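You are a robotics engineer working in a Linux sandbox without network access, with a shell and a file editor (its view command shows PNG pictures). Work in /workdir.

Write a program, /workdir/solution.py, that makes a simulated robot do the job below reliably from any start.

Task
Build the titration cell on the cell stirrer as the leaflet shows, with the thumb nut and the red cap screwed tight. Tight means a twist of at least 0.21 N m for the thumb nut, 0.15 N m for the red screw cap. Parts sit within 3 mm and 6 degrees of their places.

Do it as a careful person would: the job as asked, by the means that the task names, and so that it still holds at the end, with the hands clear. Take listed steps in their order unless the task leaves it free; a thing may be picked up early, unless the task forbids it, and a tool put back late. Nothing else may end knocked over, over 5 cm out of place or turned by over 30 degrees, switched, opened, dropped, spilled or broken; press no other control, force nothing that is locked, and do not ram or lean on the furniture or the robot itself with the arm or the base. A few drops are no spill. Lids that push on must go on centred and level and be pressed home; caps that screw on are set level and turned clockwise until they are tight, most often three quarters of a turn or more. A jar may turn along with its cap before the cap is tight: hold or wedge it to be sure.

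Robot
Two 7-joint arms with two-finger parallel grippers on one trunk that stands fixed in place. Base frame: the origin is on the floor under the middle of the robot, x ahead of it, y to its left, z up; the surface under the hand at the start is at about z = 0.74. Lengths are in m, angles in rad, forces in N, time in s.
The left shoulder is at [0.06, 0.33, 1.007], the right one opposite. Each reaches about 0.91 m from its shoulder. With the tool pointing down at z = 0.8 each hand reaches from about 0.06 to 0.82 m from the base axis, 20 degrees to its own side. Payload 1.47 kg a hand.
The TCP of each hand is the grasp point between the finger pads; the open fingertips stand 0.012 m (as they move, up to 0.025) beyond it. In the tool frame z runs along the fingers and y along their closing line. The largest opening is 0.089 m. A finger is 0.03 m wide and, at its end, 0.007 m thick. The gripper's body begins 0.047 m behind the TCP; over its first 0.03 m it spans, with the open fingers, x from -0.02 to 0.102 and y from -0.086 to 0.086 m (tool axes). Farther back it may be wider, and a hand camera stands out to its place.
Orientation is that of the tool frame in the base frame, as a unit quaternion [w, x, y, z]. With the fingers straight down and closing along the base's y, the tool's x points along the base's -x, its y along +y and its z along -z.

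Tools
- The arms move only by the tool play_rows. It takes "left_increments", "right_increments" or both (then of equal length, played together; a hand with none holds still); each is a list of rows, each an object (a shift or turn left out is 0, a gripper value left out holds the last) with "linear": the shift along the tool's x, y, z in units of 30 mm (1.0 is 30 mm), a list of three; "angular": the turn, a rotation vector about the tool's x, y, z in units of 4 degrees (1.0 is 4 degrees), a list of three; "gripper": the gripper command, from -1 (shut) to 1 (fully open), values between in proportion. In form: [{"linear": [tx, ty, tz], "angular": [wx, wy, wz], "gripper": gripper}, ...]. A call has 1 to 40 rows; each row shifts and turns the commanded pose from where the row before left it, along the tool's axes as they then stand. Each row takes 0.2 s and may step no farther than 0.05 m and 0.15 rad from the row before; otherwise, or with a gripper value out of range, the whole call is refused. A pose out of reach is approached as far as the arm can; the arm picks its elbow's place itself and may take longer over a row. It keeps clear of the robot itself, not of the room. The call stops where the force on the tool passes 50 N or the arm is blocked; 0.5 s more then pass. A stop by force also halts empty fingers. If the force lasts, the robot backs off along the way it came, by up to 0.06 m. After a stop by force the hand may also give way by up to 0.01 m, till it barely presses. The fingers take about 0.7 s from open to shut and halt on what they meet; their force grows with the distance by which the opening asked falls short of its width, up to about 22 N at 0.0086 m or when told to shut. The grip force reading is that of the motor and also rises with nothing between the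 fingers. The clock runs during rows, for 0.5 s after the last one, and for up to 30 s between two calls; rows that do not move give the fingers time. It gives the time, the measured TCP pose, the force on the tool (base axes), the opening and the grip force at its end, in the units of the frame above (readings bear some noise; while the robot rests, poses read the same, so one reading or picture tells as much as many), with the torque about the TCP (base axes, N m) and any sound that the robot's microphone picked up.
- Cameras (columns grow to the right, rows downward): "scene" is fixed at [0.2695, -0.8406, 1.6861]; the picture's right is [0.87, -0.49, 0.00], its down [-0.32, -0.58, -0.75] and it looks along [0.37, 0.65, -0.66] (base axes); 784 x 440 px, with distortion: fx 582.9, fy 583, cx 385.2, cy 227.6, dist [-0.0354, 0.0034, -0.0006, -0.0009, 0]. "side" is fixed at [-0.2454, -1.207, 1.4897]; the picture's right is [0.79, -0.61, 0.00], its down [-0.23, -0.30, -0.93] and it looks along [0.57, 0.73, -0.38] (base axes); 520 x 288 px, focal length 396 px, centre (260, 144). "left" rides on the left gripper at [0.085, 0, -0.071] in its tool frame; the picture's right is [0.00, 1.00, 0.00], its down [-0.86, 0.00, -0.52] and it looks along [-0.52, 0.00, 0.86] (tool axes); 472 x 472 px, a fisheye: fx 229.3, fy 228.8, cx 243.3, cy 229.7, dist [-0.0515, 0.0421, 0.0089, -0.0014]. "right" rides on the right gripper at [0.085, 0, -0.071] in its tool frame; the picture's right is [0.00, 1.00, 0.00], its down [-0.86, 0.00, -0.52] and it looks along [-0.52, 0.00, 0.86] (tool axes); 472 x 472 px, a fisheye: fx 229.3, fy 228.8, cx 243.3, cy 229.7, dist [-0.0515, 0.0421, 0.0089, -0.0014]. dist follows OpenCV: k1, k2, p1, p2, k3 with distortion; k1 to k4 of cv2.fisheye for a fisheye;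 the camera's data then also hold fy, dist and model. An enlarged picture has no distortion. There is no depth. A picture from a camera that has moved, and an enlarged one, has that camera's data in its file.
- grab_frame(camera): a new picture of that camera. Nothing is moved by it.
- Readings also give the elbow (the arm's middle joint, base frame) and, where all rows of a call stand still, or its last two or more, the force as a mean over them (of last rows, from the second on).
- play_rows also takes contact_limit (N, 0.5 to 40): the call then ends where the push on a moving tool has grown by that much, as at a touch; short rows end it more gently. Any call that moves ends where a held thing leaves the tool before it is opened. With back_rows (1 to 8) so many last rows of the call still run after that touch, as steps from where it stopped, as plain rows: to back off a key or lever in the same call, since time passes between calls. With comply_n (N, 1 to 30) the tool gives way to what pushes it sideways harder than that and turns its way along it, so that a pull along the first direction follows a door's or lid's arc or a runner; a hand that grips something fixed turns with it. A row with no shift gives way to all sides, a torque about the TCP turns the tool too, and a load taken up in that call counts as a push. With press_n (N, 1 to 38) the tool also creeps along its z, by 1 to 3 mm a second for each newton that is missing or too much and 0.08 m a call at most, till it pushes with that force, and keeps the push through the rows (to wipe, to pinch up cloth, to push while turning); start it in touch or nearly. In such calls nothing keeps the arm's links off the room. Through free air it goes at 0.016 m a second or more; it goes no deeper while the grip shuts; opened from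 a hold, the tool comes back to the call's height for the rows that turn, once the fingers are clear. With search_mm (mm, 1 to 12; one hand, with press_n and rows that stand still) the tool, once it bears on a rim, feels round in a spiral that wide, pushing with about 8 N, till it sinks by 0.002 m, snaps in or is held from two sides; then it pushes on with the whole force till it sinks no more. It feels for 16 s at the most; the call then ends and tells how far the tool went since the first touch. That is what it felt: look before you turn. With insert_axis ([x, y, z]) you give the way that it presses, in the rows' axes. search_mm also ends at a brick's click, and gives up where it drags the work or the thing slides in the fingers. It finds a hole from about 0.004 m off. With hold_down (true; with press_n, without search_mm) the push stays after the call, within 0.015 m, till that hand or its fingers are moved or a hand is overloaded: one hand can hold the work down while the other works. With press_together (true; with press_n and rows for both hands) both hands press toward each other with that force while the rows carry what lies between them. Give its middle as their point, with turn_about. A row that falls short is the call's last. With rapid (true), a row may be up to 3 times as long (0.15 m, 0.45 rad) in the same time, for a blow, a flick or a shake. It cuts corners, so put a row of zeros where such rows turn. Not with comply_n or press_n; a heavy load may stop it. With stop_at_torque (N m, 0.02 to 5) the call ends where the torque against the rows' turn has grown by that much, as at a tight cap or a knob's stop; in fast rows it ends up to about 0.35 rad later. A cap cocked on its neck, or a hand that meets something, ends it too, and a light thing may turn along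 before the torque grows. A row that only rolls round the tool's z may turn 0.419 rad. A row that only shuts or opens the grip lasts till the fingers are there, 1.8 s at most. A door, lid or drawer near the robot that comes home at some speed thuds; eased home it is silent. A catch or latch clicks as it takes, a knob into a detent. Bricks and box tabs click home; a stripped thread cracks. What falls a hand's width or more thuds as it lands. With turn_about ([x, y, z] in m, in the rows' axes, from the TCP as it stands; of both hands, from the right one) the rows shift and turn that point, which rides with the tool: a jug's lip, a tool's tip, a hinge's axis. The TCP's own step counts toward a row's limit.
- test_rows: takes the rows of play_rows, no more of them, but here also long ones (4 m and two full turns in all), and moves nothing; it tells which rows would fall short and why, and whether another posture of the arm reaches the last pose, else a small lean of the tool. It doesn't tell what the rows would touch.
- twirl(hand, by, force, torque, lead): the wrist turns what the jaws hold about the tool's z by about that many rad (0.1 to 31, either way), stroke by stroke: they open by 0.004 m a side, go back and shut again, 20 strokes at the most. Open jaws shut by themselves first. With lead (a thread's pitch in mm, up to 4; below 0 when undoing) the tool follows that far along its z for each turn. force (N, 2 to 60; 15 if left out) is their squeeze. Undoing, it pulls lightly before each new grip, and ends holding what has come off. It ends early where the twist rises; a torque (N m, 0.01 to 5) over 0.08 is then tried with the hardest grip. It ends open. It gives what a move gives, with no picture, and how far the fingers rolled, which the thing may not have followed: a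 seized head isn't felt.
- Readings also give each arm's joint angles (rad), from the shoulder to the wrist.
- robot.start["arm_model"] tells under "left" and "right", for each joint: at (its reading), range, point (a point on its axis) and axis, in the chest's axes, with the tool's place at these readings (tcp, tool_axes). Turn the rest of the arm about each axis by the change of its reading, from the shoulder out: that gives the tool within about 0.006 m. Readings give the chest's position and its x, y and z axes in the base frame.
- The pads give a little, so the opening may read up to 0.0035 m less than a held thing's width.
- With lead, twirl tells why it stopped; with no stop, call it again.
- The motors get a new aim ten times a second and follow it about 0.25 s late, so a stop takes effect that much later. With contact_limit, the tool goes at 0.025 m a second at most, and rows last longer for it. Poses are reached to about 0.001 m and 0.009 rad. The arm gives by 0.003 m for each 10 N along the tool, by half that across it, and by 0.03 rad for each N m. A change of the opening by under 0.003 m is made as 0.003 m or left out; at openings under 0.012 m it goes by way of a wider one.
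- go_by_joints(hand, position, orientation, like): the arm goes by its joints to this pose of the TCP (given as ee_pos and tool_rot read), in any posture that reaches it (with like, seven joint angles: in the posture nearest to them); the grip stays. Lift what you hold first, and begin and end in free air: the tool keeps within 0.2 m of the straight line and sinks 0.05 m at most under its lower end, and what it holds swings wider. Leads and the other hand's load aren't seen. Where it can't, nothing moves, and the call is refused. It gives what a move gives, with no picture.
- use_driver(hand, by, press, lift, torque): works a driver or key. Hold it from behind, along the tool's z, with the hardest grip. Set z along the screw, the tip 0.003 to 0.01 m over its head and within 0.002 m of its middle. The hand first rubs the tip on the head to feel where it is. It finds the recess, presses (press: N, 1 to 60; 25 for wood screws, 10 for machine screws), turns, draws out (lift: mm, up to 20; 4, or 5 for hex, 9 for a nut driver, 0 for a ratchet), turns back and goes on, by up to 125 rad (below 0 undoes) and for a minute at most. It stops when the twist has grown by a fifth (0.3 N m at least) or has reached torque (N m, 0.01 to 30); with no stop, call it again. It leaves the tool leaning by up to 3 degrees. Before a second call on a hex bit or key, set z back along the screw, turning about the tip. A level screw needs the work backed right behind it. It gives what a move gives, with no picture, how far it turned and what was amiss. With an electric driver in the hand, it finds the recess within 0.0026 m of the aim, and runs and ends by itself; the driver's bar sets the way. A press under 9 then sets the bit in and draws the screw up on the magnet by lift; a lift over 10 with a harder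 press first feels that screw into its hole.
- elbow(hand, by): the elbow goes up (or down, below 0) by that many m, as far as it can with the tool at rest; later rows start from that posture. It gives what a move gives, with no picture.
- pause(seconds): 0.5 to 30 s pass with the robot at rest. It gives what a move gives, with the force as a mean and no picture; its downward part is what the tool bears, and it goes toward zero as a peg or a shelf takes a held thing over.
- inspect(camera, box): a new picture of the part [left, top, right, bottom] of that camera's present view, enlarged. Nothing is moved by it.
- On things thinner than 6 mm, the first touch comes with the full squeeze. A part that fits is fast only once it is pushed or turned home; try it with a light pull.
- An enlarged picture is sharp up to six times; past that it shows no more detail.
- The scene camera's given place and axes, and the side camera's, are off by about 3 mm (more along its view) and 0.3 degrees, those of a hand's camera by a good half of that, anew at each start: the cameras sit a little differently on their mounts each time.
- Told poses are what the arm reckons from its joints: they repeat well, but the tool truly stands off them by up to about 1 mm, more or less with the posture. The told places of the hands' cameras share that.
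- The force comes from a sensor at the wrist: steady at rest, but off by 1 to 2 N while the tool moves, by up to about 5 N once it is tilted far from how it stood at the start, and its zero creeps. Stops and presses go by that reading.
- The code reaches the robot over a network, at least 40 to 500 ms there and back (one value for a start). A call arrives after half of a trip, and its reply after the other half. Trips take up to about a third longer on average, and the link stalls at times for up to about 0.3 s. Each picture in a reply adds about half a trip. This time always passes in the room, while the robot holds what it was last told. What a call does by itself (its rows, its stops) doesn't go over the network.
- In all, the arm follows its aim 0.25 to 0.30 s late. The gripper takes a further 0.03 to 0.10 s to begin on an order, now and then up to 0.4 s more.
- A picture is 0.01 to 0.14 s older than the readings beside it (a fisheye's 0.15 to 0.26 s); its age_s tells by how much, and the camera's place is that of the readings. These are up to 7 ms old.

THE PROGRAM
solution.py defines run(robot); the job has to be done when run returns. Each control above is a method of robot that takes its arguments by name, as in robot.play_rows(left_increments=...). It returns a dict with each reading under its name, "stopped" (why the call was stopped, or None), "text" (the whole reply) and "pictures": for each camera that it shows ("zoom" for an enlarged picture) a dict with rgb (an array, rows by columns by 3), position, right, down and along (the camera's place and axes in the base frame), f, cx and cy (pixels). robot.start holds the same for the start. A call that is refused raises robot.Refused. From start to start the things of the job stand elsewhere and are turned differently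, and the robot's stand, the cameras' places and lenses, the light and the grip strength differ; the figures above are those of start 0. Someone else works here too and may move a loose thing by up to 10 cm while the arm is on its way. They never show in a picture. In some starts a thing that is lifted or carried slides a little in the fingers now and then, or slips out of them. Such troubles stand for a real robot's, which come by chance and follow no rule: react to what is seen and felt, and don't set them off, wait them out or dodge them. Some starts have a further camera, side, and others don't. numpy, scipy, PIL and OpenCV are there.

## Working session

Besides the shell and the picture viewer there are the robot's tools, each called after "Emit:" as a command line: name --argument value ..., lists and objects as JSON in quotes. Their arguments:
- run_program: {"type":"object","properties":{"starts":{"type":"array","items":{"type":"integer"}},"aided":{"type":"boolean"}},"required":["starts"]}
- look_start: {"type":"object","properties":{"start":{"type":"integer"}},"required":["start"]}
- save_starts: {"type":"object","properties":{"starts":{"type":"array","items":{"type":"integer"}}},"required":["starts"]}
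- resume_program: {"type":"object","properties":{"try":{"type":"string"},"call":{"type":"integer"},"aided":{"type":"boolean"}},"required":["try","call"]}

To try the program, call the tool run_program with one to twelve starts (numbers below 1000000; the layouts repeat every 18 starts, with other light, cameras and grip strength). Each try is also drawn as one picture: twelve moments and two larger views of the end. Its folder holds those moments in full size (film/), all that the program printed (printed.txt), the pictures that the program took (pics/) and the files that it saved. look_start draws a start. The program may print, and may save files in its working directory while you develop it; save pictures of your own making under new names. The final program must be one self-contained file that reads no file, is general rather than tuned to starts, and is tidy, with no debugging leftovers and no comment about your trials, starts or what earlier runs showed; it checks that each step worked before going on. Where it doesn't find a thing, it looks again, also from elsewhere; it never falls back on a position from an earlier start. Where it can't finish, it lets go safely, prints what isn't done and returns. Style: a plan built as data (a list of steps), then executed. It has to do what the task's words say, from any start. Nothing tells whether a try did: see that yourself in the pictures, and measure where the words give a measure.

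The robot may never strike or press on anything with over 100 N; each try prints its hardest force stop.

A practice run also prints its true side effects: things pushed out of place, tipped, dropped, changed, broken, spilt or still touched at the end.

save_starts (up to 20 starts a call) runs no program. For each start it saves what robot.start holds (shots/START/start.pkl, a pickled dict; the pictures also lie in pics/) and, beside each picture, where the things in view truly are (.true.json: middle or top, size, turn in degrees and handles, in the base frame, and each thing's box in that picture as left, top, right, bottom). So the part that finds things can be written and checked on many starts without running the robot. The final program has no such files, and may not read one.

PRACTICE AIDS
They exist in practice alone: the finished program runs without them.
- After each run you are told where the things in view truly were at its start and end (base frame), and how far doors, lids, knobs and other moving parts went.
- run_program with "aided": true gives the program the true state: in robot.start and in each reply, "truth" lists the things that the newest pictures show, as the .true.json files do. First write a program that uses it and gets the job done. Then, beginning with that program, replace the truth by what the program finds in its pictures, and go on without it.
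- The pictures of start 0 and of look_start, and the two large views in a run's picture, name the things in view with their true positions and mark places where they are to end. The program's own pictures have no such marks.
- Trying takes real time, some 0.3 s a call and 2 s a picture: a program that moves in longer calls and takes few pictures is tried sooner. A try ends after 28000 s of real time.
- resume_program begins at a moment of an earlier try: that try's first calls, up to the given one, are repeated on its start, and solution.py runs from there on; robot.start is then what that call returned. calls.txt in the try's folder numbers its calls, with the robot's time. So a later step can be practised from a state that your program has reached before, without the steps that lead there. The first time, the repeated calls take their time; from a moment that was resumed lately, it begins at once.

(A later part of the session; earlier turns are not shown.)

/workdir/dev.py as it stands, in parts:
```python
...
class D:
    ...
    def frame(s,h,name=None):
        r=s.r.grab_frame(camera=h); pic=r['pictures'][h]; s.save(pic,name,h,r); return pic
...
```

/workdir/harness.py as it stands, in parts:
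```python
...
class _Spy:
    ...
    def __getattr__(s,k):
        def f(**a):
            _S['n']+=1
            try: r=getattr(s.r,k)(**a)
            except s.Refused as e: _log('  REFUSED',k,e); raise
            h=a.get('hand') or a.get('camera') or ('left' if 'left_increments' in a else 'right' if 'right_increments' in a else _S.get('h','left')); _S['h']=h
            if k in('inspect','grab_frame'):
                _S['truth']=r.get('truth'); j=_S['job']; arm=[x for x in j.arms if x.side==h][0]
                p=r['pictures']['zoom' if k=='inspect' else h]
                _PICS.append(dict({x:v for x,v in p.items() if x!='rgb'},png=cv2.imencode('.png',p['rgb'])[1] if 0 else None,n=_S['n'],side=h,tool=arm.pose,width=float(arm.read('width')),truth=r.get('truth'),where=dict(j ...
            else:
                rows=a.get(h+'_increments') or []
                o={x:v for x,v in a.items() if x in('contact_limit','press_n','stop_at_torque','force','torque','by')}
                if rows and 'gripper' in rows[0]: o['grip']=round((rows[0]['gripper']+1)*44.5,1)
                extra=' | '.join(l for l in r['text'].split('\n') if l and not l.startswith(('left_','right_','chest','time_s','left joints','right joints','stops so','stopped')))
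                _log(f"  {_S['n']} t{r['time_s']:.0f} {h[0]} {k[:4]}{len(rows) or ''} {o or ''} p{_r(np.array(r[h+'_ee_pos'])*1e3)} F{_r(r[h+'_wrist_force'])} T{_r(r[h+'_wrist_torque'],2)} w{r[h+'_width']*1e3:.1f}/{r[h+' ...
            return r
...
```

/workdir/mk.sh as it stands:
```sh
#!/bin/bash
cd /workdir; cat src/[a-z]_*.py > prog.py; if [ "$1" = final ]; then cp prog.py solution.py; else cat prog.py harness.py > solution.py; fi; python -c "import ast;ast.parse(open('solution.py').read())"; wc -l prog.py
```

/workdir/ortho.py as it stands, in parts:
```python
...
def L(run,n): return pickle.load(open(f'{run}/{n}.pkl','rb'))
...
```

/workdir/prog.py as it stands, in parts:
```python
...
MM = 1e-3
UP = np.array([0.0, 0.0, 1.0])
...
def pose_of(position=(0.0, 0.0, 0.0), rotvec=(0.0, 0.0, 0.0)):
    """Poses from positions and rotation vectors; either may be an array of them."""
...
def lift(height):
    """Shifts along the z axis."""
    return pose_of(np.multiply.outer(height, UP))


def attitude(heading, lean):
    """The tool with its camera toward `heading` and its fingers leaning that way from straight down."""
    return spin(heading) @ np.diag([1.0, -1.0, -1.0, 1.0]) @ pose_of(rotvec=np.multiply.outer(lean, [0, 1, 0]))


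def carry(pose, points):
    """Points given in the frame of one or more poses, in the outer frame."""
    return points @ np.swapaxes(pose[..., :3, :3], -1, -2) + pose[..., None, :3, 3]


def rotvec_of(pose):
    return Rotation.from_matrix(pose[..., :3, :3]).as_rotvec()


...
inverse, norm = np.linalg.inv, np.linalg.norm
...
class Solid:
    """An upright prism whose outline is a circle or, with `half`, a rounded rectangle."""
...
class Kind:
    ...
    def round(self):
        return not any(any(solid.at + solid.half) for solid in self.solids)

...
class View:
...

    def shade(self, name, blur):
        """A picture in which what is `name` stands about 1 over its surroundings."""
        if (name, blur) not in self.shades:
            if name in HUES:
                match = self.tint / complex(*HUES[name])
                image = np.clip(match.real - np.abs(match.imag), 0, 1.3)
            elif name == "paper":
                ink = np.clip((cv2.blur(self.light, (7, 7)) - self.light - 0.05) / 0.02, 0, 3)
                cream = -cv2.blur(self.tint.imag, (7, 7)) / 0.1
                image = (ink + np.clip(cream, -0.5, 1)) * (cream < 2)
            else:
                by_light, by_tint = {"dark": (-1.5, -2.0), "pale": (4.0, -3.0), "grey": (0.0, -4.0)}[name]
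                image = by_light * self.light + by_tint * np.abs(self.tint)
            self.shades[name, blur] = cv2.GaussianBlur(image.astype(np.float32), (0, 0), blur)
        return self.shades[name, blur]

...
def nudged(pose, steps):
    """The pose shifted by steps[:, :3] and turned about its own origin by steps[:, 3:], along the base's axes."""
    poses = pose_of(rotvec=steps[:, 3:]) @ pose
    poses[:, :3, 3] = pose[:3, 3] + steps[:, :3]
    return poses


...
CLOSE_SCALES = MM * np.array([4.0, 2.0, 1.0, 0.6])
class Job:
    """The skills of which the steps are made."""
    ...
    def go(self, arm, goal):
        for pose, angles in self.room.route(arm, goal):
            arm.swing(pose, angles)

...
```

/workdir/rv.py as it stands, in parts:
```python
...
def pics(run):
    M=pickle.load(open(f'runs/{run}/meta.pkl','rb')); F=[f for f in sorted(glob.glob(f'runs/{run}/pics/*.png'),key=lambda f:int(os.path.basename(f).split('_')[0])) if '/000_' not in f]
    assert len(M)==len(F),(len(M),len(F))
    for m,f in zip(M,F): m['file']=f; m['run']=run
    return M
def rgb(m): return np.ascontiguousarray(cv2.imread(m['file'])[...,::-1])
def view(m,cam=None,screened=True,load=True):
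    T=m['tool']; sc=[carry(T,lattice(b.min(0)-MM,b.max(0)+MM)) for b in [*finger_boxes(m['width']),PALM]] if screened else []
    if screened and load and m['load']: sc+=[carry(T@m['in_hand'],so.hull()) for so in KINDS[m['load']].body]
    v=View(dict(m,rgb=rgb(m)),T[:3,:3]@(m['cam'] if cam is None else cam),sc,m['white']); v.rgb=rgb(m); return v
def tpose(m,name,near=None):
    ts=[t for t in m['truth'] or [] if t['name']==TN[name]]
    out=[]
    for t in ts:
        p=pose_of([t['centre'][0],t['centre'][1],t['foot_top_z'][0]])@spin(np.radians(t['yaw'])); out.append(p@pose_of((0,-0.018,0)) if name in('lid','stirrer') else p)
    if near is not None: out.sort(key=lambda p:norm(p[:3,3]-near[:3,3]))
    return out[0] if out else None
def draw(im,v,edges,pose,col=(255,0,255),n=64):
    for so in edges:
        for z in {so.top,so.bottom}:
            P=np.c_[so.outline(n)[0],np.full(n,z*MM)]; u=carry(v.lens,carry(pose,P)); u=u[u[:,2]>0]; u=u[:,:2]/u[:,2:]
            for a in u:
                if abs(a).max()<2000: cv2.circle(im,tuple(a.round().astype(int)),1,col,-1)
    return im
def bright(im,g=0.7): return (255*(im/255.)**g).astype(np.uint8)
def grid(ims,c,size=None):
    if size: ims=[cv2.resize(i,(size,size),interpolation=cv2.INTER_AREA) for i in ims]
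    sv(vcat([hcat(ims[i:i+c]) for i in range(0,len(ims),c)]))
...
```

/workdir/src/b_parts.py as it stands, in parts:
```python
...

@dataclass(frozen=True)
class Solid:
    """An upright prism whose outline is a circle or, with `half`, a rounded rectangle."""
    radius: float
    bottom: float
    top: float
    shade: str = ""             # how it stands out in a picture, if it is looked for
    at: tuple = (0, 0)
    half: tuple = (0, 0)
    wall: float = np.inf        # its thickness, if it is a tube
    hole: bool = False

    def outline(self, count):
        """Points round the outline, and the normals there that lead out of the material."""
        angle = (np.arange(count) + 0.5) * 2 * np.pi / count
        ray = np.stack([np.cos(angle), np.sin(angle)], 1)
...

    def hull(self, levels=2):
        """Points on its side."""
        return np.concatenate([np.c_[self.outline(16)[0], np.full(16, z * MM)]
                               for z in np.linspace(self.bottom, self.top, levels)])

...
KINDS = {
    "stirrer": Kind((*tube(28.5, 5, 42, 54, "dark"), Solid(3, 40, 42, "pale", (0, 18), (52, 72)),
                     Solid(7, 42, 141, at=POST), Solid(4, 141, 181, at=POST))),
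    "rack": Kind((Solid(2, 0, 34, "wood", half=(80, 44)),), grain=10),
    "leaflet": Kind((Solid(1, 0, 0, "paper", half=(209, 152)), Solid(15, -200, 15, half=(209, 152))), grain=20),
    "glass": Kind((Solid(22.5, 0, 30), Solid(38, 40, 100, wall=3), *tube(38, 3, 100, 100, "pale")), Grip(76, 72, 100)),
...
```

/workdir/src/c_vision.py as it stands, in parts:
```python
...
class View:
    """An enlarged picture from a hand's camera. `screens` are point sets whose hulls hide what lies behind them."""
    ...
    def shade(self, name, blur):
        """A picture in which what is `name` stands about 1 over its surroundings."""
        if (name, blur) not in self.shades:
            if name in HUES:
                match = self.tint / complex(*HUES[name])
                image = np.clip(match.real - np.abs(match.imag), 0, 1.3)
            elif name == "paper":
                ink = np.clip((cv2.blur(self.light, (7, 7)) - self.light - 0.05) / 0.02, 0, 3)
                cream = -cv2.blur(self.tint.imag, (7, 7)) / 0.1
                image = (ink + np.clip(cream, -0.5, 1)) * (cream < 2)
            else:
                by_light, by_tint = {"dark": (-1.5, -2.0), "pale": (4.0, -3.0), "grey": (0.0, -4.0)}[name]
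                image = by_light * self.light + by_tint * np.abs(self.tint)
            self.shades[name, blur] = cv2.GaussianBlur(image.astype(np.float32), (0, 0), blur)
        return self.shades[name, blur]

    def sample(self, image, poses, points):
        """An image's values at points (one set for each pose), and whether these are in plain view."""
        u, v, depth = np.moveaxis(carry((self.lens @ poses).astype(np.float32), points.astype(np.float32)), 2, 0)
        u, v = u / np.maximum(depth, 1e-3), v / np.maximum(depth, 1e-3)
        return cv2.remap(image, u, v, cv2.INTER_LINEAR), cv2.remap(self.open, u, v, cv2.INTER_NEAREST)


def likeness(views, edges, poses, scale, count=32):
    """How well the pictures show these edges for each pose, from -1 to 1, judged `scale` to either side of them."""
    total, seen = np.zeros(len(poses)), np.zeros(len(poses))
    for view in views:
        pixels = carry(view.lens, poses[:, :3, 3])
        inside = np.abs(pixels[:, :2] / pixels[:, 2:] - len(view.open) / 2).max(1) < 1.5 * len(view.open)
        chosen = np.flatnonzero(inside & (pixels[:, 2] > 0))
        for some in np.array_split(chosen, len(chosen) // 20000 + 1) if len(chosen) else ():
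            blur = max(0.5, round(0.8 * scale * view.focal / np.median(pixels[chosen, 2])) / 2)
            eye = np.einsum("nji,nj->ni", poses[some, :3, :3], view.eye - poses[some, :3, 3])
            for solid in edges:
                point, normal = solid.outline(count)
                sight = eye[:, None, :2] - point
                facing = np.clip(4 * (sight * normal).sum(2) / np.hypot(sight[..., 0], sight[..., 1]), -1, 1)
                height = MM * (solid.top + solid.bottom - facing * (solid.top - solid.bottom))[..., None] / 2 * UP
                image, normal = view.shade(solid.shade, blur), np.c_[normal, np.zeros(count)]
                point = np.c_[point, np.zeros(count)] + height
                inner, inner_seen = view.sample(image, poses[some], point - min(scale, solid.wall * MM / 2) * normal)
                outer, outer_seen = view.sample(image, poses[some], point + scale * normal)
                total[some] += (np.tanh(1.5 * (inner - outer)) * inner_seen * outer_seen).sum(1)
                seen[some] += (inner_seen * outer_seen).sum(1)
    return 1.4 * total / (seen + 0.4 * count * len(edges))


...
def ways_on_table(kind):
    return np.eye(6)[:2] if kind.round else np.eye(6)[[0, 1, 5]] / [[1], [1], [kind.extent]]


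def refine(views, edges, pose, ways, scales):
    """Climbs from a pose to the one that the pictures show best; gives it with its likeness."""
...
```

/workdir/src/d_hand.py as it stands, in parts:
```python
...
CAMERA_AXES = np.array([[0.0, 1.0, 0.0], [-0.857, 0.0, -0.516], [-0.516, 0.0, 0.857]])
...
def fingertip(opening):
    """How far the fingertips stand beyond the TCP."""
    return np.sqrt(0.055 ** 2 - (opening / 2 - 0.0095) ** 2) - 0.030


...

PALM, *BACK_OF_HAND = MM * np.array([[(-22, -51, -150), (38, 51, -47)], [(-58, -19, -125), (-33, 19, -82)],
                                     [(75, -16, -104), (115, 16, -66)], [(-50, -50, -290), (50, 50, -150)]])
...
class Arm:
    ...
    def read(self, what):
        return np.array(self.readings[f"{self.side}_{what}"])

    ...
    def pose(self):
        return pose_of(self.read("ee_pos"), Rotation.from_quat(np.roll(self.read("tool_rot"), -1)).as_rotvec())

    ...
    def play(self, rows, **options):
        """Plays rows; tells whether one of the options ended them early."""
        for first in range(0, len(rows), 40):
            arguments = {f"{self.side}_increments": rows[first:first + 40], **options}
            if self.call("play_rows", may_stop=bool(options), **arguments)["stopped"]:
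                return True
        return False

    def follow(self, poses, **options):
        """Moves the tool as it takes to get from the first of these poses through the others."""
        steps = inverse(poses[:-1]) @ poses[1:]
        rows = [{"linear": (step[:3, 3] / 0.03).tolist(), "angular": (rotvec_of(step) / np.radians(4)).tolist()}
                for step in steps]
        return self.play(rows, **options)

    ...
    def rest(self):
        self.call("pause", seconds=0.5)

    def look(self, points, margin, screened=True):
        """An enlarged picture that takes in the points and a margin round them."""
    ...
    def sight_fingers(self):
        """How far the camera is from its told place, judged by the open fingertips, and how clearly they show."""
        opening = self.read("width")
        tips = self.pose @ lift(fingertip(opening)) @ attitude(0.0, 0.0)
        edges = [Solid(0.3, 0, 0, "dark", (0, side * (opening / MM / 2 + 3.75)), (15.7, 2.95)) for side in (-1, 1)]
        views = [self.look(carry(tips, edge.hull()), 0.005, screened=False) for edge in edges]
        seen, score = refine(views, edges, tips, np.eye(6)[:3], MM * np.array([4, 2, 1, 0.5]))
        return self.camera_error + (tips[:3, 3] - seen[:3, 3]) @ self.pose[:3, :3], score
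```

View /workdir/v/a.png

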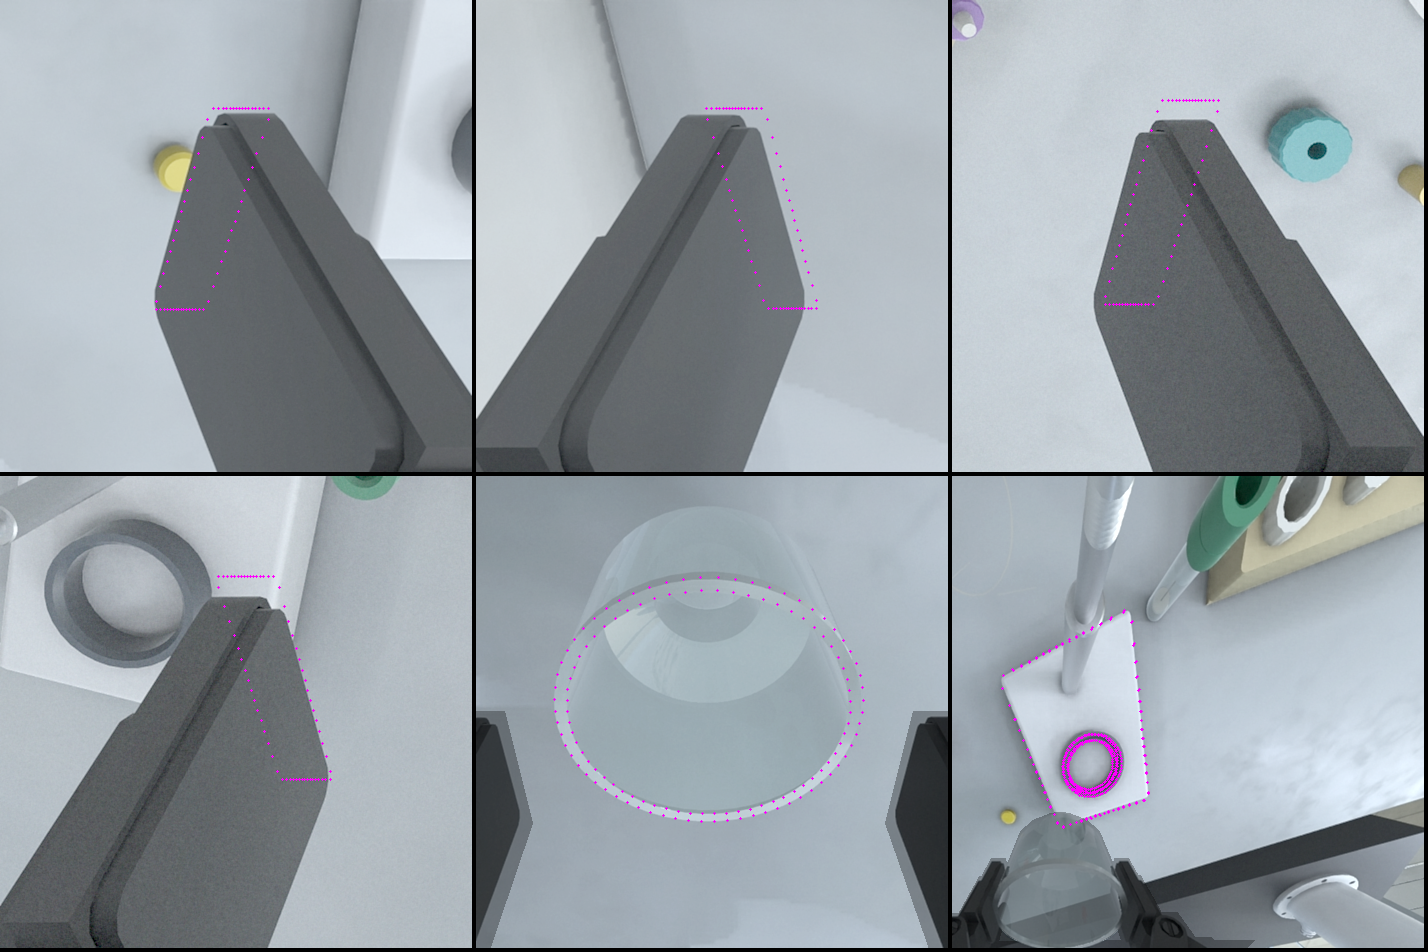

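```bash
cd /workdir && python - <<'E'
s=open('src/c_vision.py').read()
s=s.replace('''            elif name == "paper":''','''            elif name == "black":
                image = -np.exp(self.light).clip(max=1)
            elif name == "paper":''')
open('src/c_vision.py','w').write(s)
E
./mk.sh; cat > t.py <<'E'
from rv import *
from ortho import L
def fit(views,T,w):
    tips=T@lift(fingertip(w))@pose_of(rotvec=np.full(3,1.2092)); h=w/MM/2
    edges=[so for sd in (-1,1) for so in (Solid(1,-16,16,'black',(sd*(h+4.5),-6),(1.5,5)),Solid(1,-15,15,'black',(sd*(h+1.5),-13),(0.5,11)))]
    ways=np.c_[CAMERA_AXES@T[:3,:3].T*[[1],[1],[2.5]],np.zeros((3,3))]
    seen,sc=refine(views,edges,tips,ways,MM*np.array([3,1.5,0.6]))
    return CAMERA_AXES@((tips-seen)[:3,3]@T[:3,:3])*1e3,sc,edges,seen
ims=[]
for r in('015_start13','015_start4'):
    M=[m for m in pics(r) if 'sight_fingers' in m['why']]
    for i in range(0,len(M),2):
        V=[view(m,np.zeros(3),False) for m in M[i:i+2]]; e,sc,ed,p=fit(V,M[i]['tool'],M[i]['width']); print(r,M[i]['side'],e.round(2),round(sc,2))
        if i==0: ims+=[draw(bright(v.rgb,0.5),v,ed,p) for v in V]
E=[]
for s in [0,1,2,3,5,6,7,8,9,10,12,13]:
  for h in('left','right'):
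    o=[]
    for w in(20,40):
        p=L(f'runs/014_start{s}',f'{h}_fing{w}'); T=np.eye(4); T[:3,3],T[:3,:3]=p['tcp']; v=View(p,np.zeros(3),[]); e,sc,ed,q=fit([v],T,p['width']); o+=[*e,sc]
        if s==0 and h=='left': ims.append(draw(bright(p['rgb'],0.5),v,ed,q))
    E.append(o)
E=np.array(E); print(E.round(2)[:10]); print(np.median(E,0).round(2),E.mean(0).round(2),E.std(0).round(2),np.median(E[:,:3]-E[:,4:7],0),(E[:,:3]-E[:,4:7]).std(0))
grid(ims,3)
E
python t.py
```

```text
941 prog.py
015_start13 left [ 0.78 -0.13  2.56] 0.29
015_start13 left [ 0.99 -0.51  2.49] 0.27
015_start13 left [ 0.89 -0.52  2.49] 0.29
015_start13 right [ 0.73 -2.2  -0.74] 0.31
015_start13 right [ 0.58 -0.85 -2.45] 0.2
015_start13 right [ 1.33 -1.65 -0.2 ] 0.19
015_start4 left [ 0.22 -1.05  4.07] 0.31
015_start4 left [ 0.05 -1.3   3.89] 0.28
015_start4 left [-0.07 -1.6   4.24] 0.31
015_start4 right [ 0.85 -3.57  0.33] 0.31
015_start4 right [ 0.35 -3.33  0.19] 0.27
015_start4 right [-1.4  -4.43 -5.58] 0.22
[[ 0.12 -2.88  5.6   0.29 -0.22 -3.55 -0.48  0.33]
 [-0.85 -2.52  4.08  0.28 -0.48 -3.1  -1.55  0.34]
 [-0.84 -1.01  4.79  0.28 -0.6  -1.67 -0.6   0.33]
 [ 2.65  3.88 18.83  0.25  0.91  2.2  -1.48  0.33]
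 [ 2.74 -0.57  4.79  0.3   3.2  -0.95  0.34  0.33]
 [ 0.78 -1.08  6.27  0.27  1.02 -1.53  1.13  0.33]
 [-0.5   1.81  7.31  0.21 -0.6   1.35  2.11  0.3 ]
 [ 1.43  1.13  3.73  0.27  1.5   0.58 -1.5   0.33]
 [-1.88 -1.72  4.59  0.27 -1.38 -1.85  3.34  0.34]
 [-0.65 -1.8   2.15  0.27 -0.17 -2.06  1.19  0.34]]
[ 0.29 -0.55  5.83  0.27  0.07 -1.19  0.59  0.33] [ 0.3  -0.37  6.71  0.27  0.37 -0.97  0.33  0.33] [1.19 1.44 4.33 0.02 1.04 1.35 1.57 0.01] [-0.18        0.53287541  5.39129819] [0.63474678 0.42007329 4.46691153]
```

View /workdir/v/a.png

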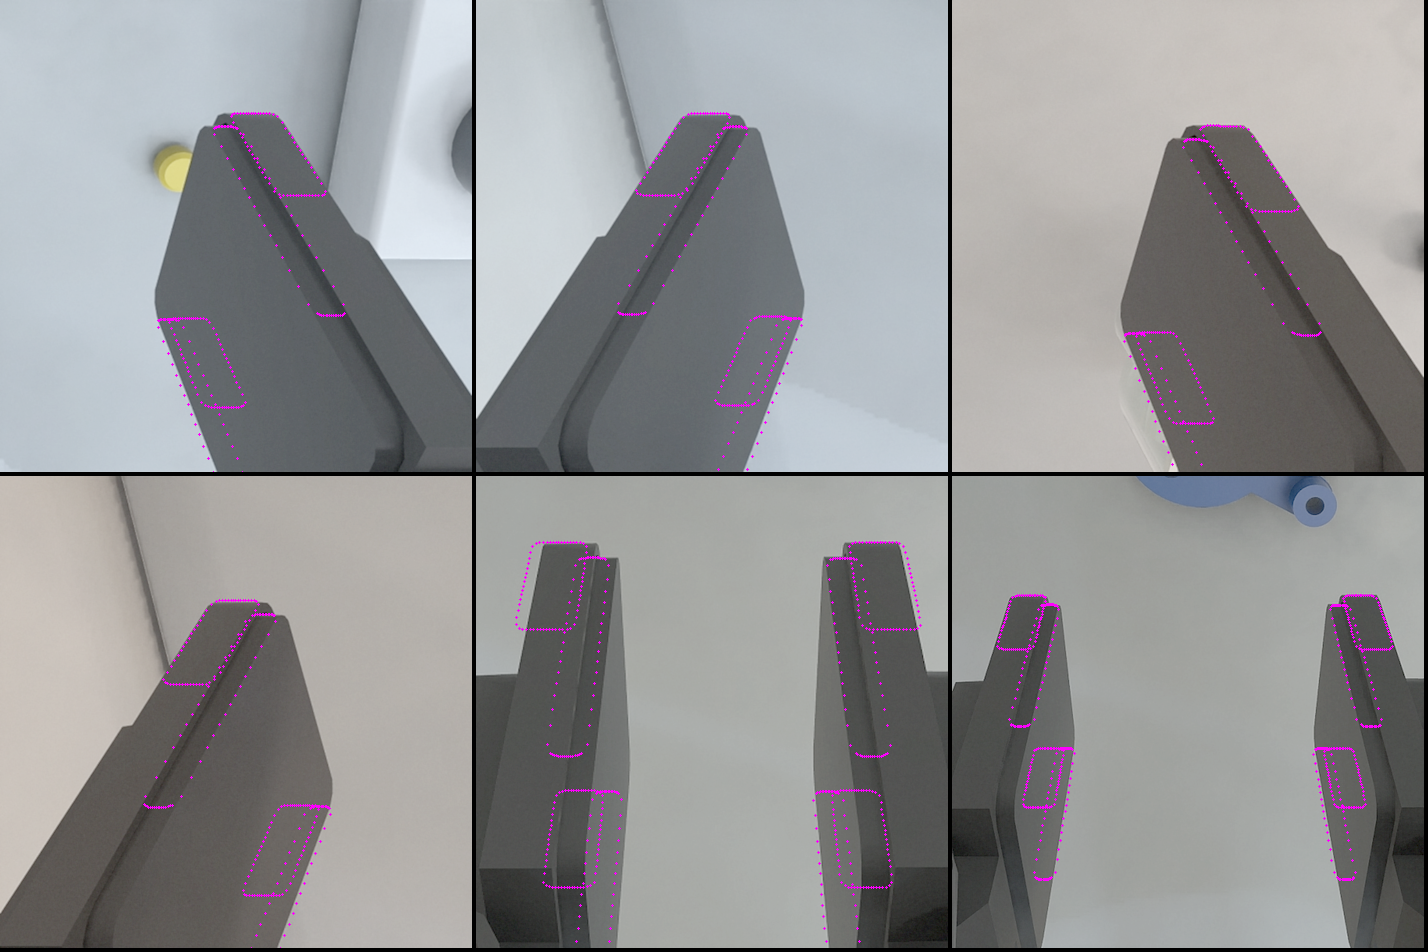

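```bash
cd /workdir && cat > fing2.py <<'E'
from rv import *
from ortho import L
from scipy.optimize import least_squares
from scipy.ndimage import map_coordinates
D=[] # (camera id, view, tool, width)
cams={}
def cid(k): return cams.setdefault(k,len(cams))
for s in [0,1,2,3,5,6,7,8,9,10,12,13]:
  for h in('left','right'):
    for w in(20,40):
        p=L(f'runs/014_start{s}',f'{h}_fing{w}'); T=np.eye(4); T[:3,3],T[:3,:3]=p['tcp']; D.append((cid((s,h)),View(p,np.zeros(3),[]),T,p['width'],p['rgb']))
for run in sys.argv[1:]:
    M=[m for m in pics(run) if 'sight_fingers' in m['why']]
    for sd in('left','right'):
        for m in [m for m in M if m['side']==sd][:2]: D.append((cid((int(run.split('start')[1]),sd)),view(m,np.zeros(3),False),m['tool'],m['width'],rgb(m)))
def lines(g,w,sd):
    yp,xb,zp,yo,zt=g; t=np.linspace(0,1,8)[:,None]
    seg=[((16,3,zt),(16,5,zt)),((10,yp,zp),(-10,yp,zp)),((xb,yp,-6),(xb,yp,-20)),((16,yo,-3),(16,yo,-11))]
    return [(MM*(np.array(a)*(1-t)+np.array(b)*t)+(0,w/2,fingertip(w)))*(1,sd,1) for a,b in seg]
def px(v,T,P,e): u=carry(v.lens,carry(T,P-e)); return u[:,:2]/u[:,2:]
g=np.array([-0.3,-15,-1,6.3,0.]); E=np.zeros((len(cams),3))
for it,rng in enumerate((34,14,6,4)):
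    obs=[]
    for c,v,T,w,im in D:
        I=cv2.GaussianBlur(np.exp(v.light),(0,0),0.7)
        for sd in(-1,1):
            cen=px(v,T,(MM*np.array([[0,3,-12]])+(0,w/2,fingertip(w)))*(1,sd,1),E[c])[0]
            for k,P in enumerate(lines(g,w,sd)):
                if (k==3 and w<0.06 and it<1) or (k in(1,2) and w<0.03 and it<1): continue
                u=px(v,T,P,E[c]); d=u[-1]-u[0]; n=np.array([d[1],-d[0]])/norm(d); n*=np.sign(n@(u.mean(0)-cen))
                if u.min()<8 or u.max()>464: continue
                ts=np.arange(-rng,rng,0.25); S=u[:,None]+ts[:,None]*n; pr=map_coordinates(I,[S[...,1],S[...,0]],order=1,mode='nearest'); gr=np.gradient(np.median(pr,0))
                if gr.max()<0.012: continue
                j=gr.argmax(); ww=np.clip(gr-0.5*gr[j],0,None)*(abs(ts-ts[j])<3); obs.append((c,v,T,w,sd,k,n,u.mean(0)@n+ww@ts/ww.sum()))
    def res(x):
        g=np.r_[x[:4],0]; e=x[4:].reshape(-1,3)*MM
        return np.r_[[px(v,T,lines(g,w,sd)[k],e[c]).mean(0)@n-o for c,v,T,w,sd,k,n,o in obs],0.05*x[4:]]
    sp=np.zeros((len(obs)+3*len(cams),4+3*len(cams)),int); sp[:len(obs),:4]=1
    for i,o in enumerate(obs): sp[i,4+3*o[0]:7+3*o[0]]=1
    sp[len(obs):,4:]=np.eye(3*len(cams))
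    r=least_squares(res,np.r_[g[:4],E.ravel()*1e3],loss='soft_l1',f_scale=0.5,jac_sparsity=sp,max_nfev=25); g=np.r_[r.x[:4],0]; E=r.x[4:].reshape(-1,3)*MM
    print(it,g.round(2),np.median(abs(r.fun[:len(obs)])).round(2),(E.mean(0)*1e3).round(2),(E.std(0)*1e3).round(2))
for W in(.02,.04,.089): print(W,[round(np.median([f for f,o in zip(r.fun,obs) if o[5]==k and abs(o[3]-W)<.005]),2) for k in range(4)])
print('cam axes mean',(E@CAMERA_AXES.T*1e3).mean(0).round(2),(E@CAMERA_AXES.T*1e3).std(0).round(2))
for k in cams:
    if k[0] in(4,13): print(k,(CAMERA_AXES@E[cams[k]]*1e3).round(2))
E
python fing2.py 015_start4 015_start13
```

```text
0 [  0.35 -16.22   2.75   6.26   0.  ] 0.24 [-0.12  0.36  2.05] [1.42 0.97 1.66]
1 [  0.02 -14.48   1.17   7.01   0.  ] 0.3 [0.03 0.35 1.84] [1.47 0.97 1.59]
2 [  0.02 -14.45   1.13   7.02   0.  ] 0.34 [0.07 0.35 1.78] [1.49 0.97 1.6 ]
3 [  0.02 -14.44   1.12   7.02   0.  ] 0.34 [0.1  0.35 1.75] [1.49 0.97 1.61]
0.02 [np.float64(-0.07), np.float64(-0.04), np.float64(0.07), np.float64(-0.04)]
0.04 [np.float64(0.15), np.float64(-0.02), np.float64(-0.04), np.float64(0.14)]
0.089 [np.float64(0.19), np.float64(0.01), np.float64(-1.19), np.float64(-0.13)]
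cam axes mean [ 0.35 -0.99  1.44] [0.97 1.4  1.69]
(13, 'left') [ 0.77 -0.21  2.96]
(13, 'right') [ 1.1  -1.66 -0.6 ]
(4, 'left') [ 0.31 -1.03  4.4 ]
(4, 'right') [ 0.83 -3.63  0.56]
```

```bash
cd /workdir && python - <<'E'
s=open('src/b_parts.py').read()
s=s.replace('''    def hull(self, levels=2):''','''    def probes(self, eyes, scale, count):
        """For each eye, points just inside and just outside of the edge that it shows against its background."""
        point, normal = self.outline(count)
        sight = eyes[:, None, :2] - point
        facing = np.clip(4 * (sight * normal).sum(2) / np.hypot(sight[..., 0], sight[..., 1]), -1, 1)
        height = MM * (self.top + self.bottom - facing * (self.top - self.bottom))[..., None] / 2 * UP
        return [np.c_[point + step * normal, np.zeros(count)] + height
                for step in (-min(scale, self.wall * MM / 2), scale)]

    def hull(self, levels=2):''')
s=s.replace('''@dataclass(frozen=True)
class Grip:''','''@dataclass(frozen=True)
class Line:
    """A straight edge, with the way that leads out of the material."""
    start: tuple
    end: tuple
    outward: tuple
    shade: str

    def probes(self, eyes, scale, count):
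        points = np.tile(MM * np.linspace(self.start, self.end, count), (len(eyes), 1, 1))
        return [points + step * np.array(self.outward) for step in (-scale, scale)]


@dataclass(frozen=True)
class Grip:''')
open('src/b_parts.py','w').write(s)
s=open('src/c_vision.py').read()
a=s.index("            for solid in edges:\n                point, normal"); b=s.index("                total[some] +=")
s=s[:a]+'''            for edge in edges:
                (inner, inner_seen), (outer, outer_seen) = (view.sample(view.shade(edge.shade, blur), poses[some], points)
                                                            for points in edge.probes(eye, scale, count))
'''+s[b:]
open('src/c_vision.py','w').write(s)
s=open('src/d_hand.py').read()
a=s.index("        opening = self.read(\"width\")\n        tips")
s=s[:a]+'''        tips = self.pose @ lift(fingertip(self.read("width")))
        fingers = [finger_edges(self.read("width"), side) for side in (-1, 1)]
        views = [self.look(carry(tips, MM * np.array([edge.end for edge in finger])), 0.005, screened=False)
                 for finger in fingers]
        ways = np.c_[CAMERA_AXES @ tips[:3, :3].T * [[1], [1], [2]], np.zeros((3, 3))]
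        seen, score = refine(views, sum(fingers, []), tips, ways, MM * np.array([4, 2, 1, 0.4]))
        return self.camera_error + (tips - seen)[:3, 3] @ tips[:3, :3], score
'''
s=s.replace('''PALM, *BACK_OF_HAND''','''def finger_edges(opening, side):
    """A finger's outline as the hand's camera sees it, in the tool's axes from the level of the tips."""
    pad, back = side * opening / MM / 2, side * (opening / MM / 2 + 7)
    return [Line((16, pad + 2 * side, -1.75), (16, back - side, -1.75), (0.6, 0, 0.8), "black"),
            Line((16, back, -4), (16, back, -13), (0, side, 0), "black"),
            Line((11, pad, -0.63), (-11, pad, -0.63), (0, -side, 0), "black"),
            Line((-14.2, pad, -7), (-14.2, pad, -21), (0, -side, 0), "black")]


PALM, *BACK_OF_HAND''')
open('src/d_hand.py','w').write(s)
E
./mk.sh; cat >> rv.py <<'E'
def calib(M,verbose=False):
    out={}
    F=[m for m in M if 'sight_fingers' in m['why']]
    for i in range(0,len(F),2):
        V=[view(m,np.zeros(3),False) for m in F[i:i+2]]; m=F[i]; tips=m['tool']@lift(fingertip(m['width']))
        ways=np.c_[CAMERA_AXES@tips[:3,:3].T*[[1],[1],[2]],np.zeros((3,3))]
        seen,sc=refine(V,finger_edges(m['width'],-1)+finger_edges(m['width'],1),tips,ways,MM*np.array([4,2,1,0.4])); e=(tips-seen)[:3,3]@tips[:3,:3]
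        if verbose: print(m['run'],m['side'],(CAMERA_AXES@e*1e3).round(2),round(sc,2))
        if sc>out.get(m['side'],(0,0))[1]: out[m['side']]=(e,sc)
    return {k:v[0] for k,v in out.items()}
E
cat > t.py <<'E'
from rv import *
ims=[]
for r in('015_start13','015_start4'):
    M=pics(r); C=calib(M,True)
    for m in [m for m in M if 'measure' in m['why']][:3]:
        n='stirrer' if m['load'] else 'glass'; v=view(m,C[m['side']]); k=KINDS[n]; p,s=refine([v],k.edges,m['where'][n],ways_on_table(k),CLOSE_SCALES)
        print(n,round(s,2),[likeness([v],k.edges,p[None],x*MM)[0].round(2) for x in(1,2,3)],((p-tpose(m,n))[:2,3]*1e3).round(1))
        ims.append(draw(bright(v.rgb),v,k.edges,p,n=24))
grid([ims[0],ims[4],ims[5]],3)
E
python t.py
```

```text
976 prog.pyTraceback (most recent call last):
  File "<string>", line 1, in <module>
    import ast;ast.parse(open('solution.py').read())
               ~~~~~~~~~^^^^^^^^^^^^^^^^^^^^^^^^^^^^
    return compile(source, filename, mode, flags,
                   _feature_version=feature_version, optimize=optimize)
  File "<unknown>", line 375
    return np.concatenate(fingers + [lattice(*box, spacing * 3.5) for box in (def finger_edges(opening, side):
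                                                                              ^^^
SyntaxError: invalid syntax
Traceback (most recent call last):
  File "/workdir/t.py", line 1, in <module>
    from rv import *
  File "/workdir/rv.py", line 4, in <module>
    exec(open('prog.py').read())
    ~~~~^^^^^^^^^^^^^^^^^^^^^^^^
  File "<string>", line 375
    return np.concatenate(fingers + [lattice(*box, spacing * 3.5) for box in (def finger_edges(opening, side):
                                                                              ^^^
SyntaxError: invalid syntax
```

View /workdir/v/a.png

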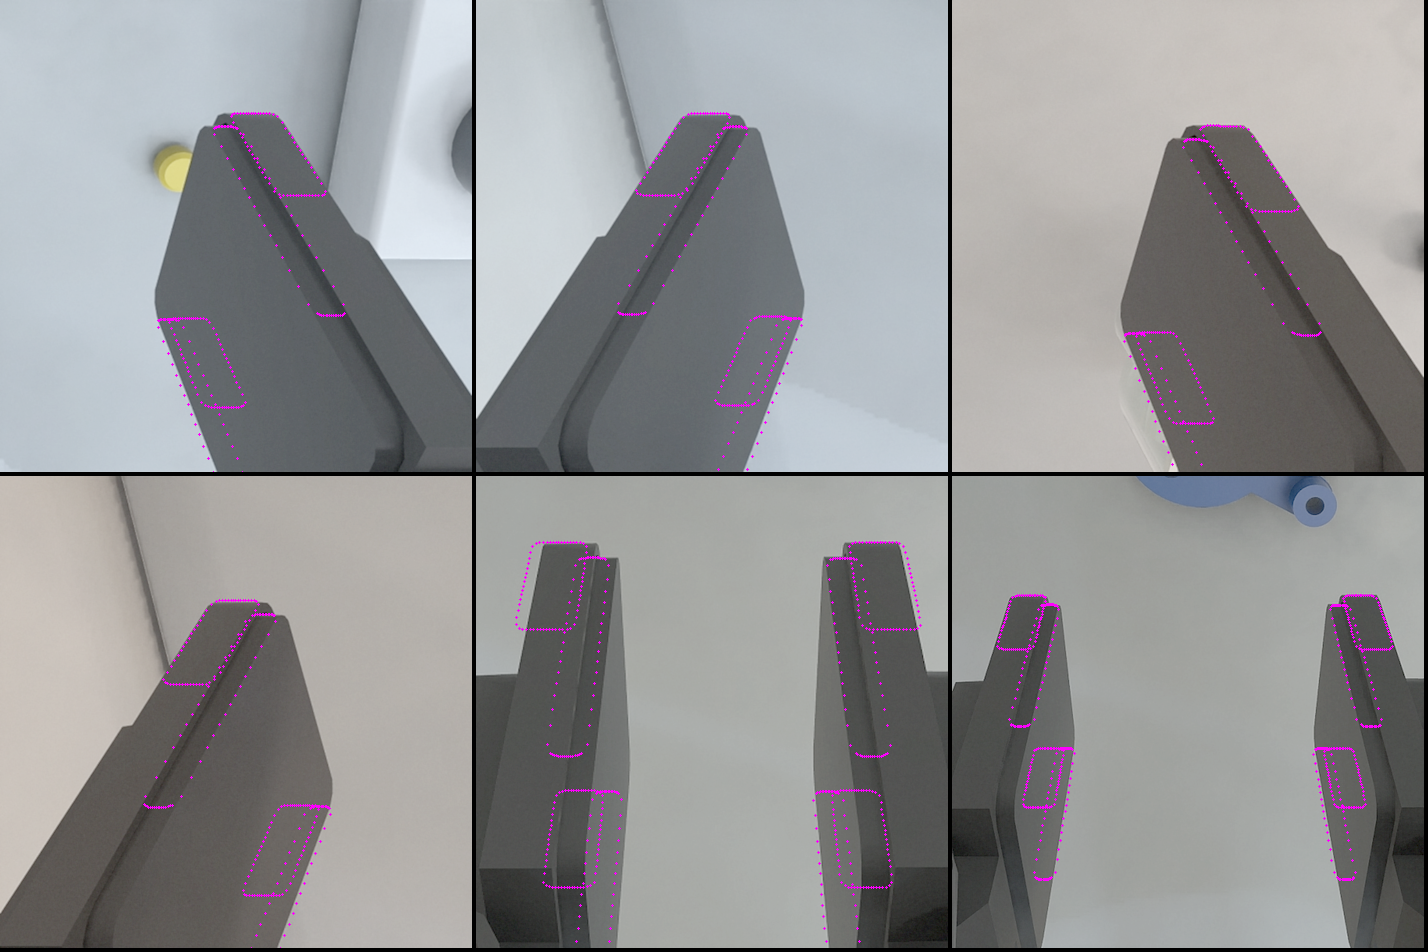

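```bash
cd /workdir && python - <<'E'
s=open('src/d_hand.py').read()
a=s.index("(def finger_edges"); b=s.index("PALM, *BACK_OF_HAND",a)
s=s[:a+1]+s[b:]
open('src/d_hand.py','w').write(s)
E
./mk.sh; python t.py
```

```text
967 prog.py
015_start13 left [0.8  0.7  1.41] 0.65
015_start13 left [0.99 0.34 1.33] 0.49
015_start13 left [0.82 0.35 1.36] 0.6
015_start13 right [ 0.8  -1.35 -1.87] 0.69
015_start13 right [ 1.75 -0.52  0.03] 0.4
015_start13 right [ 1.37 -0.85 -1.47] 0.4
glass 0.47 [np.float64(0.46), np.float64(0.44), np.float64(0.43)] [0.3 0.2]
stirrer 0.35 [np.float64(0.49), np.float64(0.68), np.float64(0.77)] [-1.3  1.7]
stirrer 0.34 [np.float64(0.49), np.float64(0.69), np.float64(0.78)] [-1.2  1.7]
015_start4 left [ 0.28 -0.2   2.9 ] 0.69
015_start4 left [ 0.05 -0.45  2.8 ] 0.56
015_start4 left [-0.09 -0.7   2.88] 0.63
015_start4 right [ 0.85 -2.74 -0.94] 0.66
015_start4 right [ 0.45 -2.44 -0.86] 0.53
015_start4 right [-1.57 -3.54 -6.65] 0.33
glass 0.07 [np.float64(0.08), np.float64(0.08), np.float64(0.09)] [ 76.6 -39.8]
glass 0.34 [np.float64(0.39), np.float64(0.42), np.float64(0.42)] [0.9 1.6]
glass 0.35 [np.float64(0.39), np.float64(0.41), np.float64(0.42)] [0.4 1.8]
```

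```bash
cd /workdir && python - <<'E'
s=open('src/c_vision.py').read()
s=s.replace('''    def shade(self, name, blur):''','''    def seen_from(self, frame):
        """Makes it a view of the points of another frame."""
        self.lens, self.eye = self.lens @ frame, carry(inverse(frame), self.eye[None])[0]
        return self

    def shade(self, name, blur):''')
open('src/c_vision.py','w').write(s)
s=open('src/d_hand.py').read()
a=s.index("        tips = self.pose @ lift(fingertip(self")
s=s[:a]+'''        tips = lift(fingertip(self.read("width")))
        fingers = [finger_edges(self.read("width"), side) for side in (-1, 1)]
        corners = [carry(self.pose @ tips, MM * np.array([edge.end for edge in finger])) for finger in fingers]
        views = [self.look(points, 0.005, screened=False).seen_from(self.pose) for points in corners]
        ways = np.c_[CAMERA_AXES * [[1], [1], [2]], np.zeros((3, 3))]
        seen, score = refine(views, sum(fingers, []), tips, ways, MM * np.array([4, 2, 1, 0.4]))
        return self.camera_error + (tips - seen)[:3, 3], score
'''
open('src/d_hand.py','w').write(s)
s=open('harness.py').read()
s=s.replace("                p=r['pictures']['zoom' if","                arm.readings.update(r); p=r['pictures']['zoom' if")
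open('harness.py','w').write(s)
s=open('rv.py').read()
a=s.index("        V=[view(m,np.zeros(3),False) for m in F"); b=s.index("        if verbose")
s=s[:a]+'''        V=[view(m,np.zeros(3),False).seen_from(m['tool']) for m in F[i:i+2]]; m=F[i]; tips=lift(fingertip(m['width']))
        seen,sc=refine(V,finger_edges(m['width'],-1)+finger_edges(m['width'],1),tips,np.c_[CAMERA_AXES*[[1],[1],[2]],np.zeros((3,3))],MM*np.array([4,2,1,0.4])); e=(tips-seen)[:3,3]
'''+s[b:]
open('rv.py','w').write(s)
E
./mk.sh; cat prog.py > solution.py; cat >> solution.py <<'E'
def run(robot):
    job=Job(robot); a=job.arms[1]; f=open('log.txt','w')
    def P(t,ref): print(t,np.round((a.pose-ref)[:3,3]*1e3,1),np.round(rotvec_of(a.pose@inverse(ref))*1e3),file=f)
    for xy,hd in (((0.55,-0.2),0.3),((0.68,-0.05),-0.8)):
        g=pose_of((*xy,1.0))@attitude(hd,0.2); job.go(a,g); P('joints',g)
        for i in range(3): a.rest(); P(' rest',g)
        c=g.copy()
        for ax in (0,1):
            for d in [.4]*4+[-.4]*7+[.4]*3:
                n=pose_of(np.eye(3)[ax]*d*MM)@c; a.follow(np.array([c,n])); c=n; print(f'ax{ax} cmd {(c-g)[ax,3]*1e3:.1f} got',np.round((a.pose-g)[:3,3]*1e3,1),file=f)
        for k in range(5):
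            n=lift(-0.005)@c; a.follow(nudged(c,np.outer(np.linspace(0,1,3),[0,0,-0.005,0,0,0]))); c=n; P('down',c)
        for k in range(3):
            a.play([{}]*3); P('still',c)
E
```

```text
972 prog.py
```

Emit:
run_program --starts '[4]' --aided true

```text
start 4: the program ran to its end; ended at 71 s after 80 calls; force stops 0; side effects: none; picture: runs/016_start4/film.png
truly, at the start (base frame, m): cell stirrer middle [0.386, -0.149, 0.831], turned 114.0 degrees; glass cell body middle [0.383, 0.099, 0.79], turned 38.0 degrees; stirring disc middle [0.608, 0.143, 0.745], turned 132.0 degrees; cell lid middle [0.469, 0.301, 0.76], turned -99.0 degrees; rubber septum middle [0.565, -0.304, 0.774], turned -99.0 degrees; wide joint sleeve middle [0.582, -0.185, 0.772], turned -99.0 degrees; narrow joint sleeve middle [0.576, -0.225, 0.772], turned -99.0 degrees; narrow joint sleeve middle [0.571, -0.265, 0.772], turned -99.0 degrees; generator electrode middle [0.678, -0.075, 0.785], turned 149.0 degrees; orange drying tube middle [0.628, -0.233, 0.793], turned -99.0 degrees; black indicator electrode middle [0.622, -0.272, 0.796], turned -99.0 degrees; gas inlet tube middle [0.616, -0.312, 0.794], turned -99.0 degrees; thumb nut middle [0.407, -0.036, 0.748], turned 164.0 degrees; red screw cap middle [0.605, 0.025, 0.751], turned -106.0 degrees; electrode holder middle [0.599, -0.249, 0.757], turned -99.0 degrees; turntable knob middle [0.5, -0.495, 0.748], turned 90.0 degrees
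truly, at the end (base frame, m): cell stirrer middle [0.386, -0.149, 0.831], turned 114.0 degrees; glass cell body middle [0.383, 0.099, 0.79], turned 38.0 degrees; stirring disc middle [0.608, 0.143, 0.745], turned 132.0 degrees; cell lid middle [0.469, 0.301, 0.76], turned -99.0 degrees; rubber septum middle [0.565, -0.304, 0.774], turned -99.0 degrees; wide joint sleeve middle [0.582, -0.185, 0.772], turned -99.0 degrees; narrow joint sleeve middle [0.576, -0.225, 0.772], turned -99.0 degrees; narrow joint sleeve middle [0.571, -0.265, 0.772], turned -99.0 degrees; generator electrode middle [0.678, -0.075, 0.785], turned 149.0 degrees; orange drying tube middle [0.628, -0.233, 0.793], turned -99.0 degrees; black indicator electrode middle [0.622, -0.272, 0.796], turned -99.0 degrees; gas inlet tube middle [0.616, -0.312, 0.794], turned -99.0 degrees; thumb nut middle [0.407, -0.036, 0.748], turned 164.0 degrees; red screw cap middle [0.605, 0.025, 0.751], turned -106.0 degrees; cell leaflet middle [0.869, -0.108, 0.873], turned -90.0 degrees; electrode holder middle [0.599, -0.249, 0.757], turned -99.0 degrees
```

```bash
cd /workdir && d=$(ls -d runs/*_start4 | tail -1); split -l 40 $d/log.txt /tmp/p_; paste /tmp/p_aa /tmp/p_ab
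```

```text
joints [0.1 0.1 0.6] [-2. -1.  0.]	joints [-0.1  0.1  0.8] [-1. -2.  3.]
 rest [-0.6  0.2  0.3] [-1. -3.  0.]	 rest [0.2 0.1 0.3] [-2.  1.  3.]
 rest [-0.6  0.2  0.2] [-1. -3.  0.]	 rest [0.2 0.1 0.3] [-2.  1.  3.]
 rest [-0.6  0.2  0.2] [-1. -3.  0.]	 rest [0.2 0.1 0.3] [-2.  1.  3.]
ax0 cmd 0.4 got [1.  0.  0.1]	ax0 cmd 0.4 got [0.2 0.1 0.3]
ax0 cmd 0.8 got [0.8 0.  0.2]	ax0 cmd 0.8 got [0.2 0.1 0.3]
ax0 cmd 1.2 got [0.8 0.  0.2]	ax0 cmd 1.2 got [ 1.6 -0.3  0. ]
ax0 cmd 1.6 got [1.7 0.6 0.2]	ax0 cmd 1.6 got [ 1.4 -0.1  0. ]
ax0 cmd 1.2 got [1.7 0.5 0.3]	ax0 cmd 1.2 got [ 1.5 -0.1  0. ]
ax0 cmd 0.8 got [ 0.8 -0.1  0.4]	ax0 cmd 0.8 got [ 1.4 -0.1  0. ]
ax0 cmd 0.4 got [0.8 0.  0.3]	ax0 cmd 0.4 got [-0.1  0.2  0.3]
ax0 cmd 0.0 got [ 0.  -0.6  0.2]	ax0 cmd 0.0 got [0.1 0.1 0.1]
ax0 cmd -0.4 got [-0.8  0.3  0.3]	ax0 cmd -0.4 got [0.1 0.1 0.1]
ax0 cmd -0.8 got [-0.7  0.2  0.3]	ax0 cmd -0.8 got [-0.7 -0.6  0.5]
ax0 cmd -1.2 got [-1.7 -0.5  0.2]	ax0 cmd -1.2 got [-1.4  0.2  0.2]
ax0 cmd -0.8 got [-0.6  0.1  0.2]	ax0 cmd -0.8 got [-1.3  0.1  0.4]
ax0 cmd -0.4 got [-0.7  0.1  0.1]	ax0 cmd -0.4 got [-0.1 -0.2 -0.4]
ax0 cmd 0.0 got [-0.7  0.1  0.1]	ax0 cmd 0.0 got [-0.1 -0.2  0.2]
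ax1 cmd 0.4 got [-0.7  0.1  0.1]	ax1 cmd 0.4 got [-0.1 -0.2  0.1]
ax1 cmd 0.8 got [0.1 0.9 0.3]	ax1 cmd 0.8 got [-0.7  1.1  0.1]
ax1 cmd 1.2 got [0.1 0.8 0.3]	ax1 cmd 1.2 got [0.4 1.3 0.1]
ax1 cmd 1.6 got [-0.4  1.6  0.2]	ax1 cmd 1.6 got [0.4 1.3 0.3]
ax1 cmd 1.2 got [-0.4  1.5  0.2]	ax1 cmd 1.2 got [0.4 1.2 0.2]
ax1 cmd 0.8 got [0.2 0.9 0.3]	ax1 cmd 0.8 got [0.4 1.3 0.2]
ax1 cmd 0.4 got [0.2 1.  0.3]	ax1 cmd 0.4 got [ 0.1  0.1 -0.4]
ax1 cmd 0.0 got [0.2 0.9 0.3]	ax1 cmd 0.0 got [ 0.2  0.2 -0.2]
ax1 cmd -0.4 got [-0.3 -0.9  0.3]	ax1 cmd -0.4 got [ 0.2  0.2 -0.3]
ax1 cmd -0.8 got [-0.3 -0.8  0.3]	ax1 cmd -0.8 got [ 0.1 -1.3  0. ]
ax1 cmd -1.2 got [-0.3 -0.8  0.3]	ax1 cmd -1.2 got [ 0.  -1.1 -0.4]
ax1 cmd -0.8 got [-0.3 -0.8  0.3]	ax1 cmd -0.8 got [ 0.  -1.2 -0.3]
ax1 cmd -0.4 got [-0.3 -0.8  0.3]	ax1 cmd -0.4 got [-0.6 -0.3 -0.3]
ax1 cmd 0.0 got [-0.3 -0.8  0.3]	ax1 cmd 0.0 got [ 0.3  0.1 -0.6]
down [ 0.  -0.1  0.2] [-1. -3.  0.]	down [0.2 0.2 0. ] [-2.  1.  3.]
down [ 0.1  0.1 -0.7] [-1. -3.  0.]	down [ 0.2  0.2 -0.2] [-2.  1.  3.]
down [-0.2  0.  -0.5] [-1. -3.  0.]	down [ 0.1  0.2 -0.1] [-3. -1.  5.]
down [ 0.   0.2 -0.4] [-1. -3.  0.]	down [-0.2  0.  -0.4] [-2.  1.  3.]
down [ 0.   0.1 -0.4] [-1. -3.  0.]	down [ 0.1  0.2 -0.5] [-2.  1.  3.]
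still [ 0.   0.1 -0.3] [-1. -3.  0.]	still [ 0.   0.2 -0.5] [-2.  1.  3.]
still [ 0.   0.1 -0.3] [-1. -3.  0.]	still [ 0.   0.2 -0.5] [-2.  1.  3.]
still [ 0.   0.1 -0.3] [-1. -3.  0.]	still [ 0.   0.2 -0.5] [-2.  1.  3.]
```

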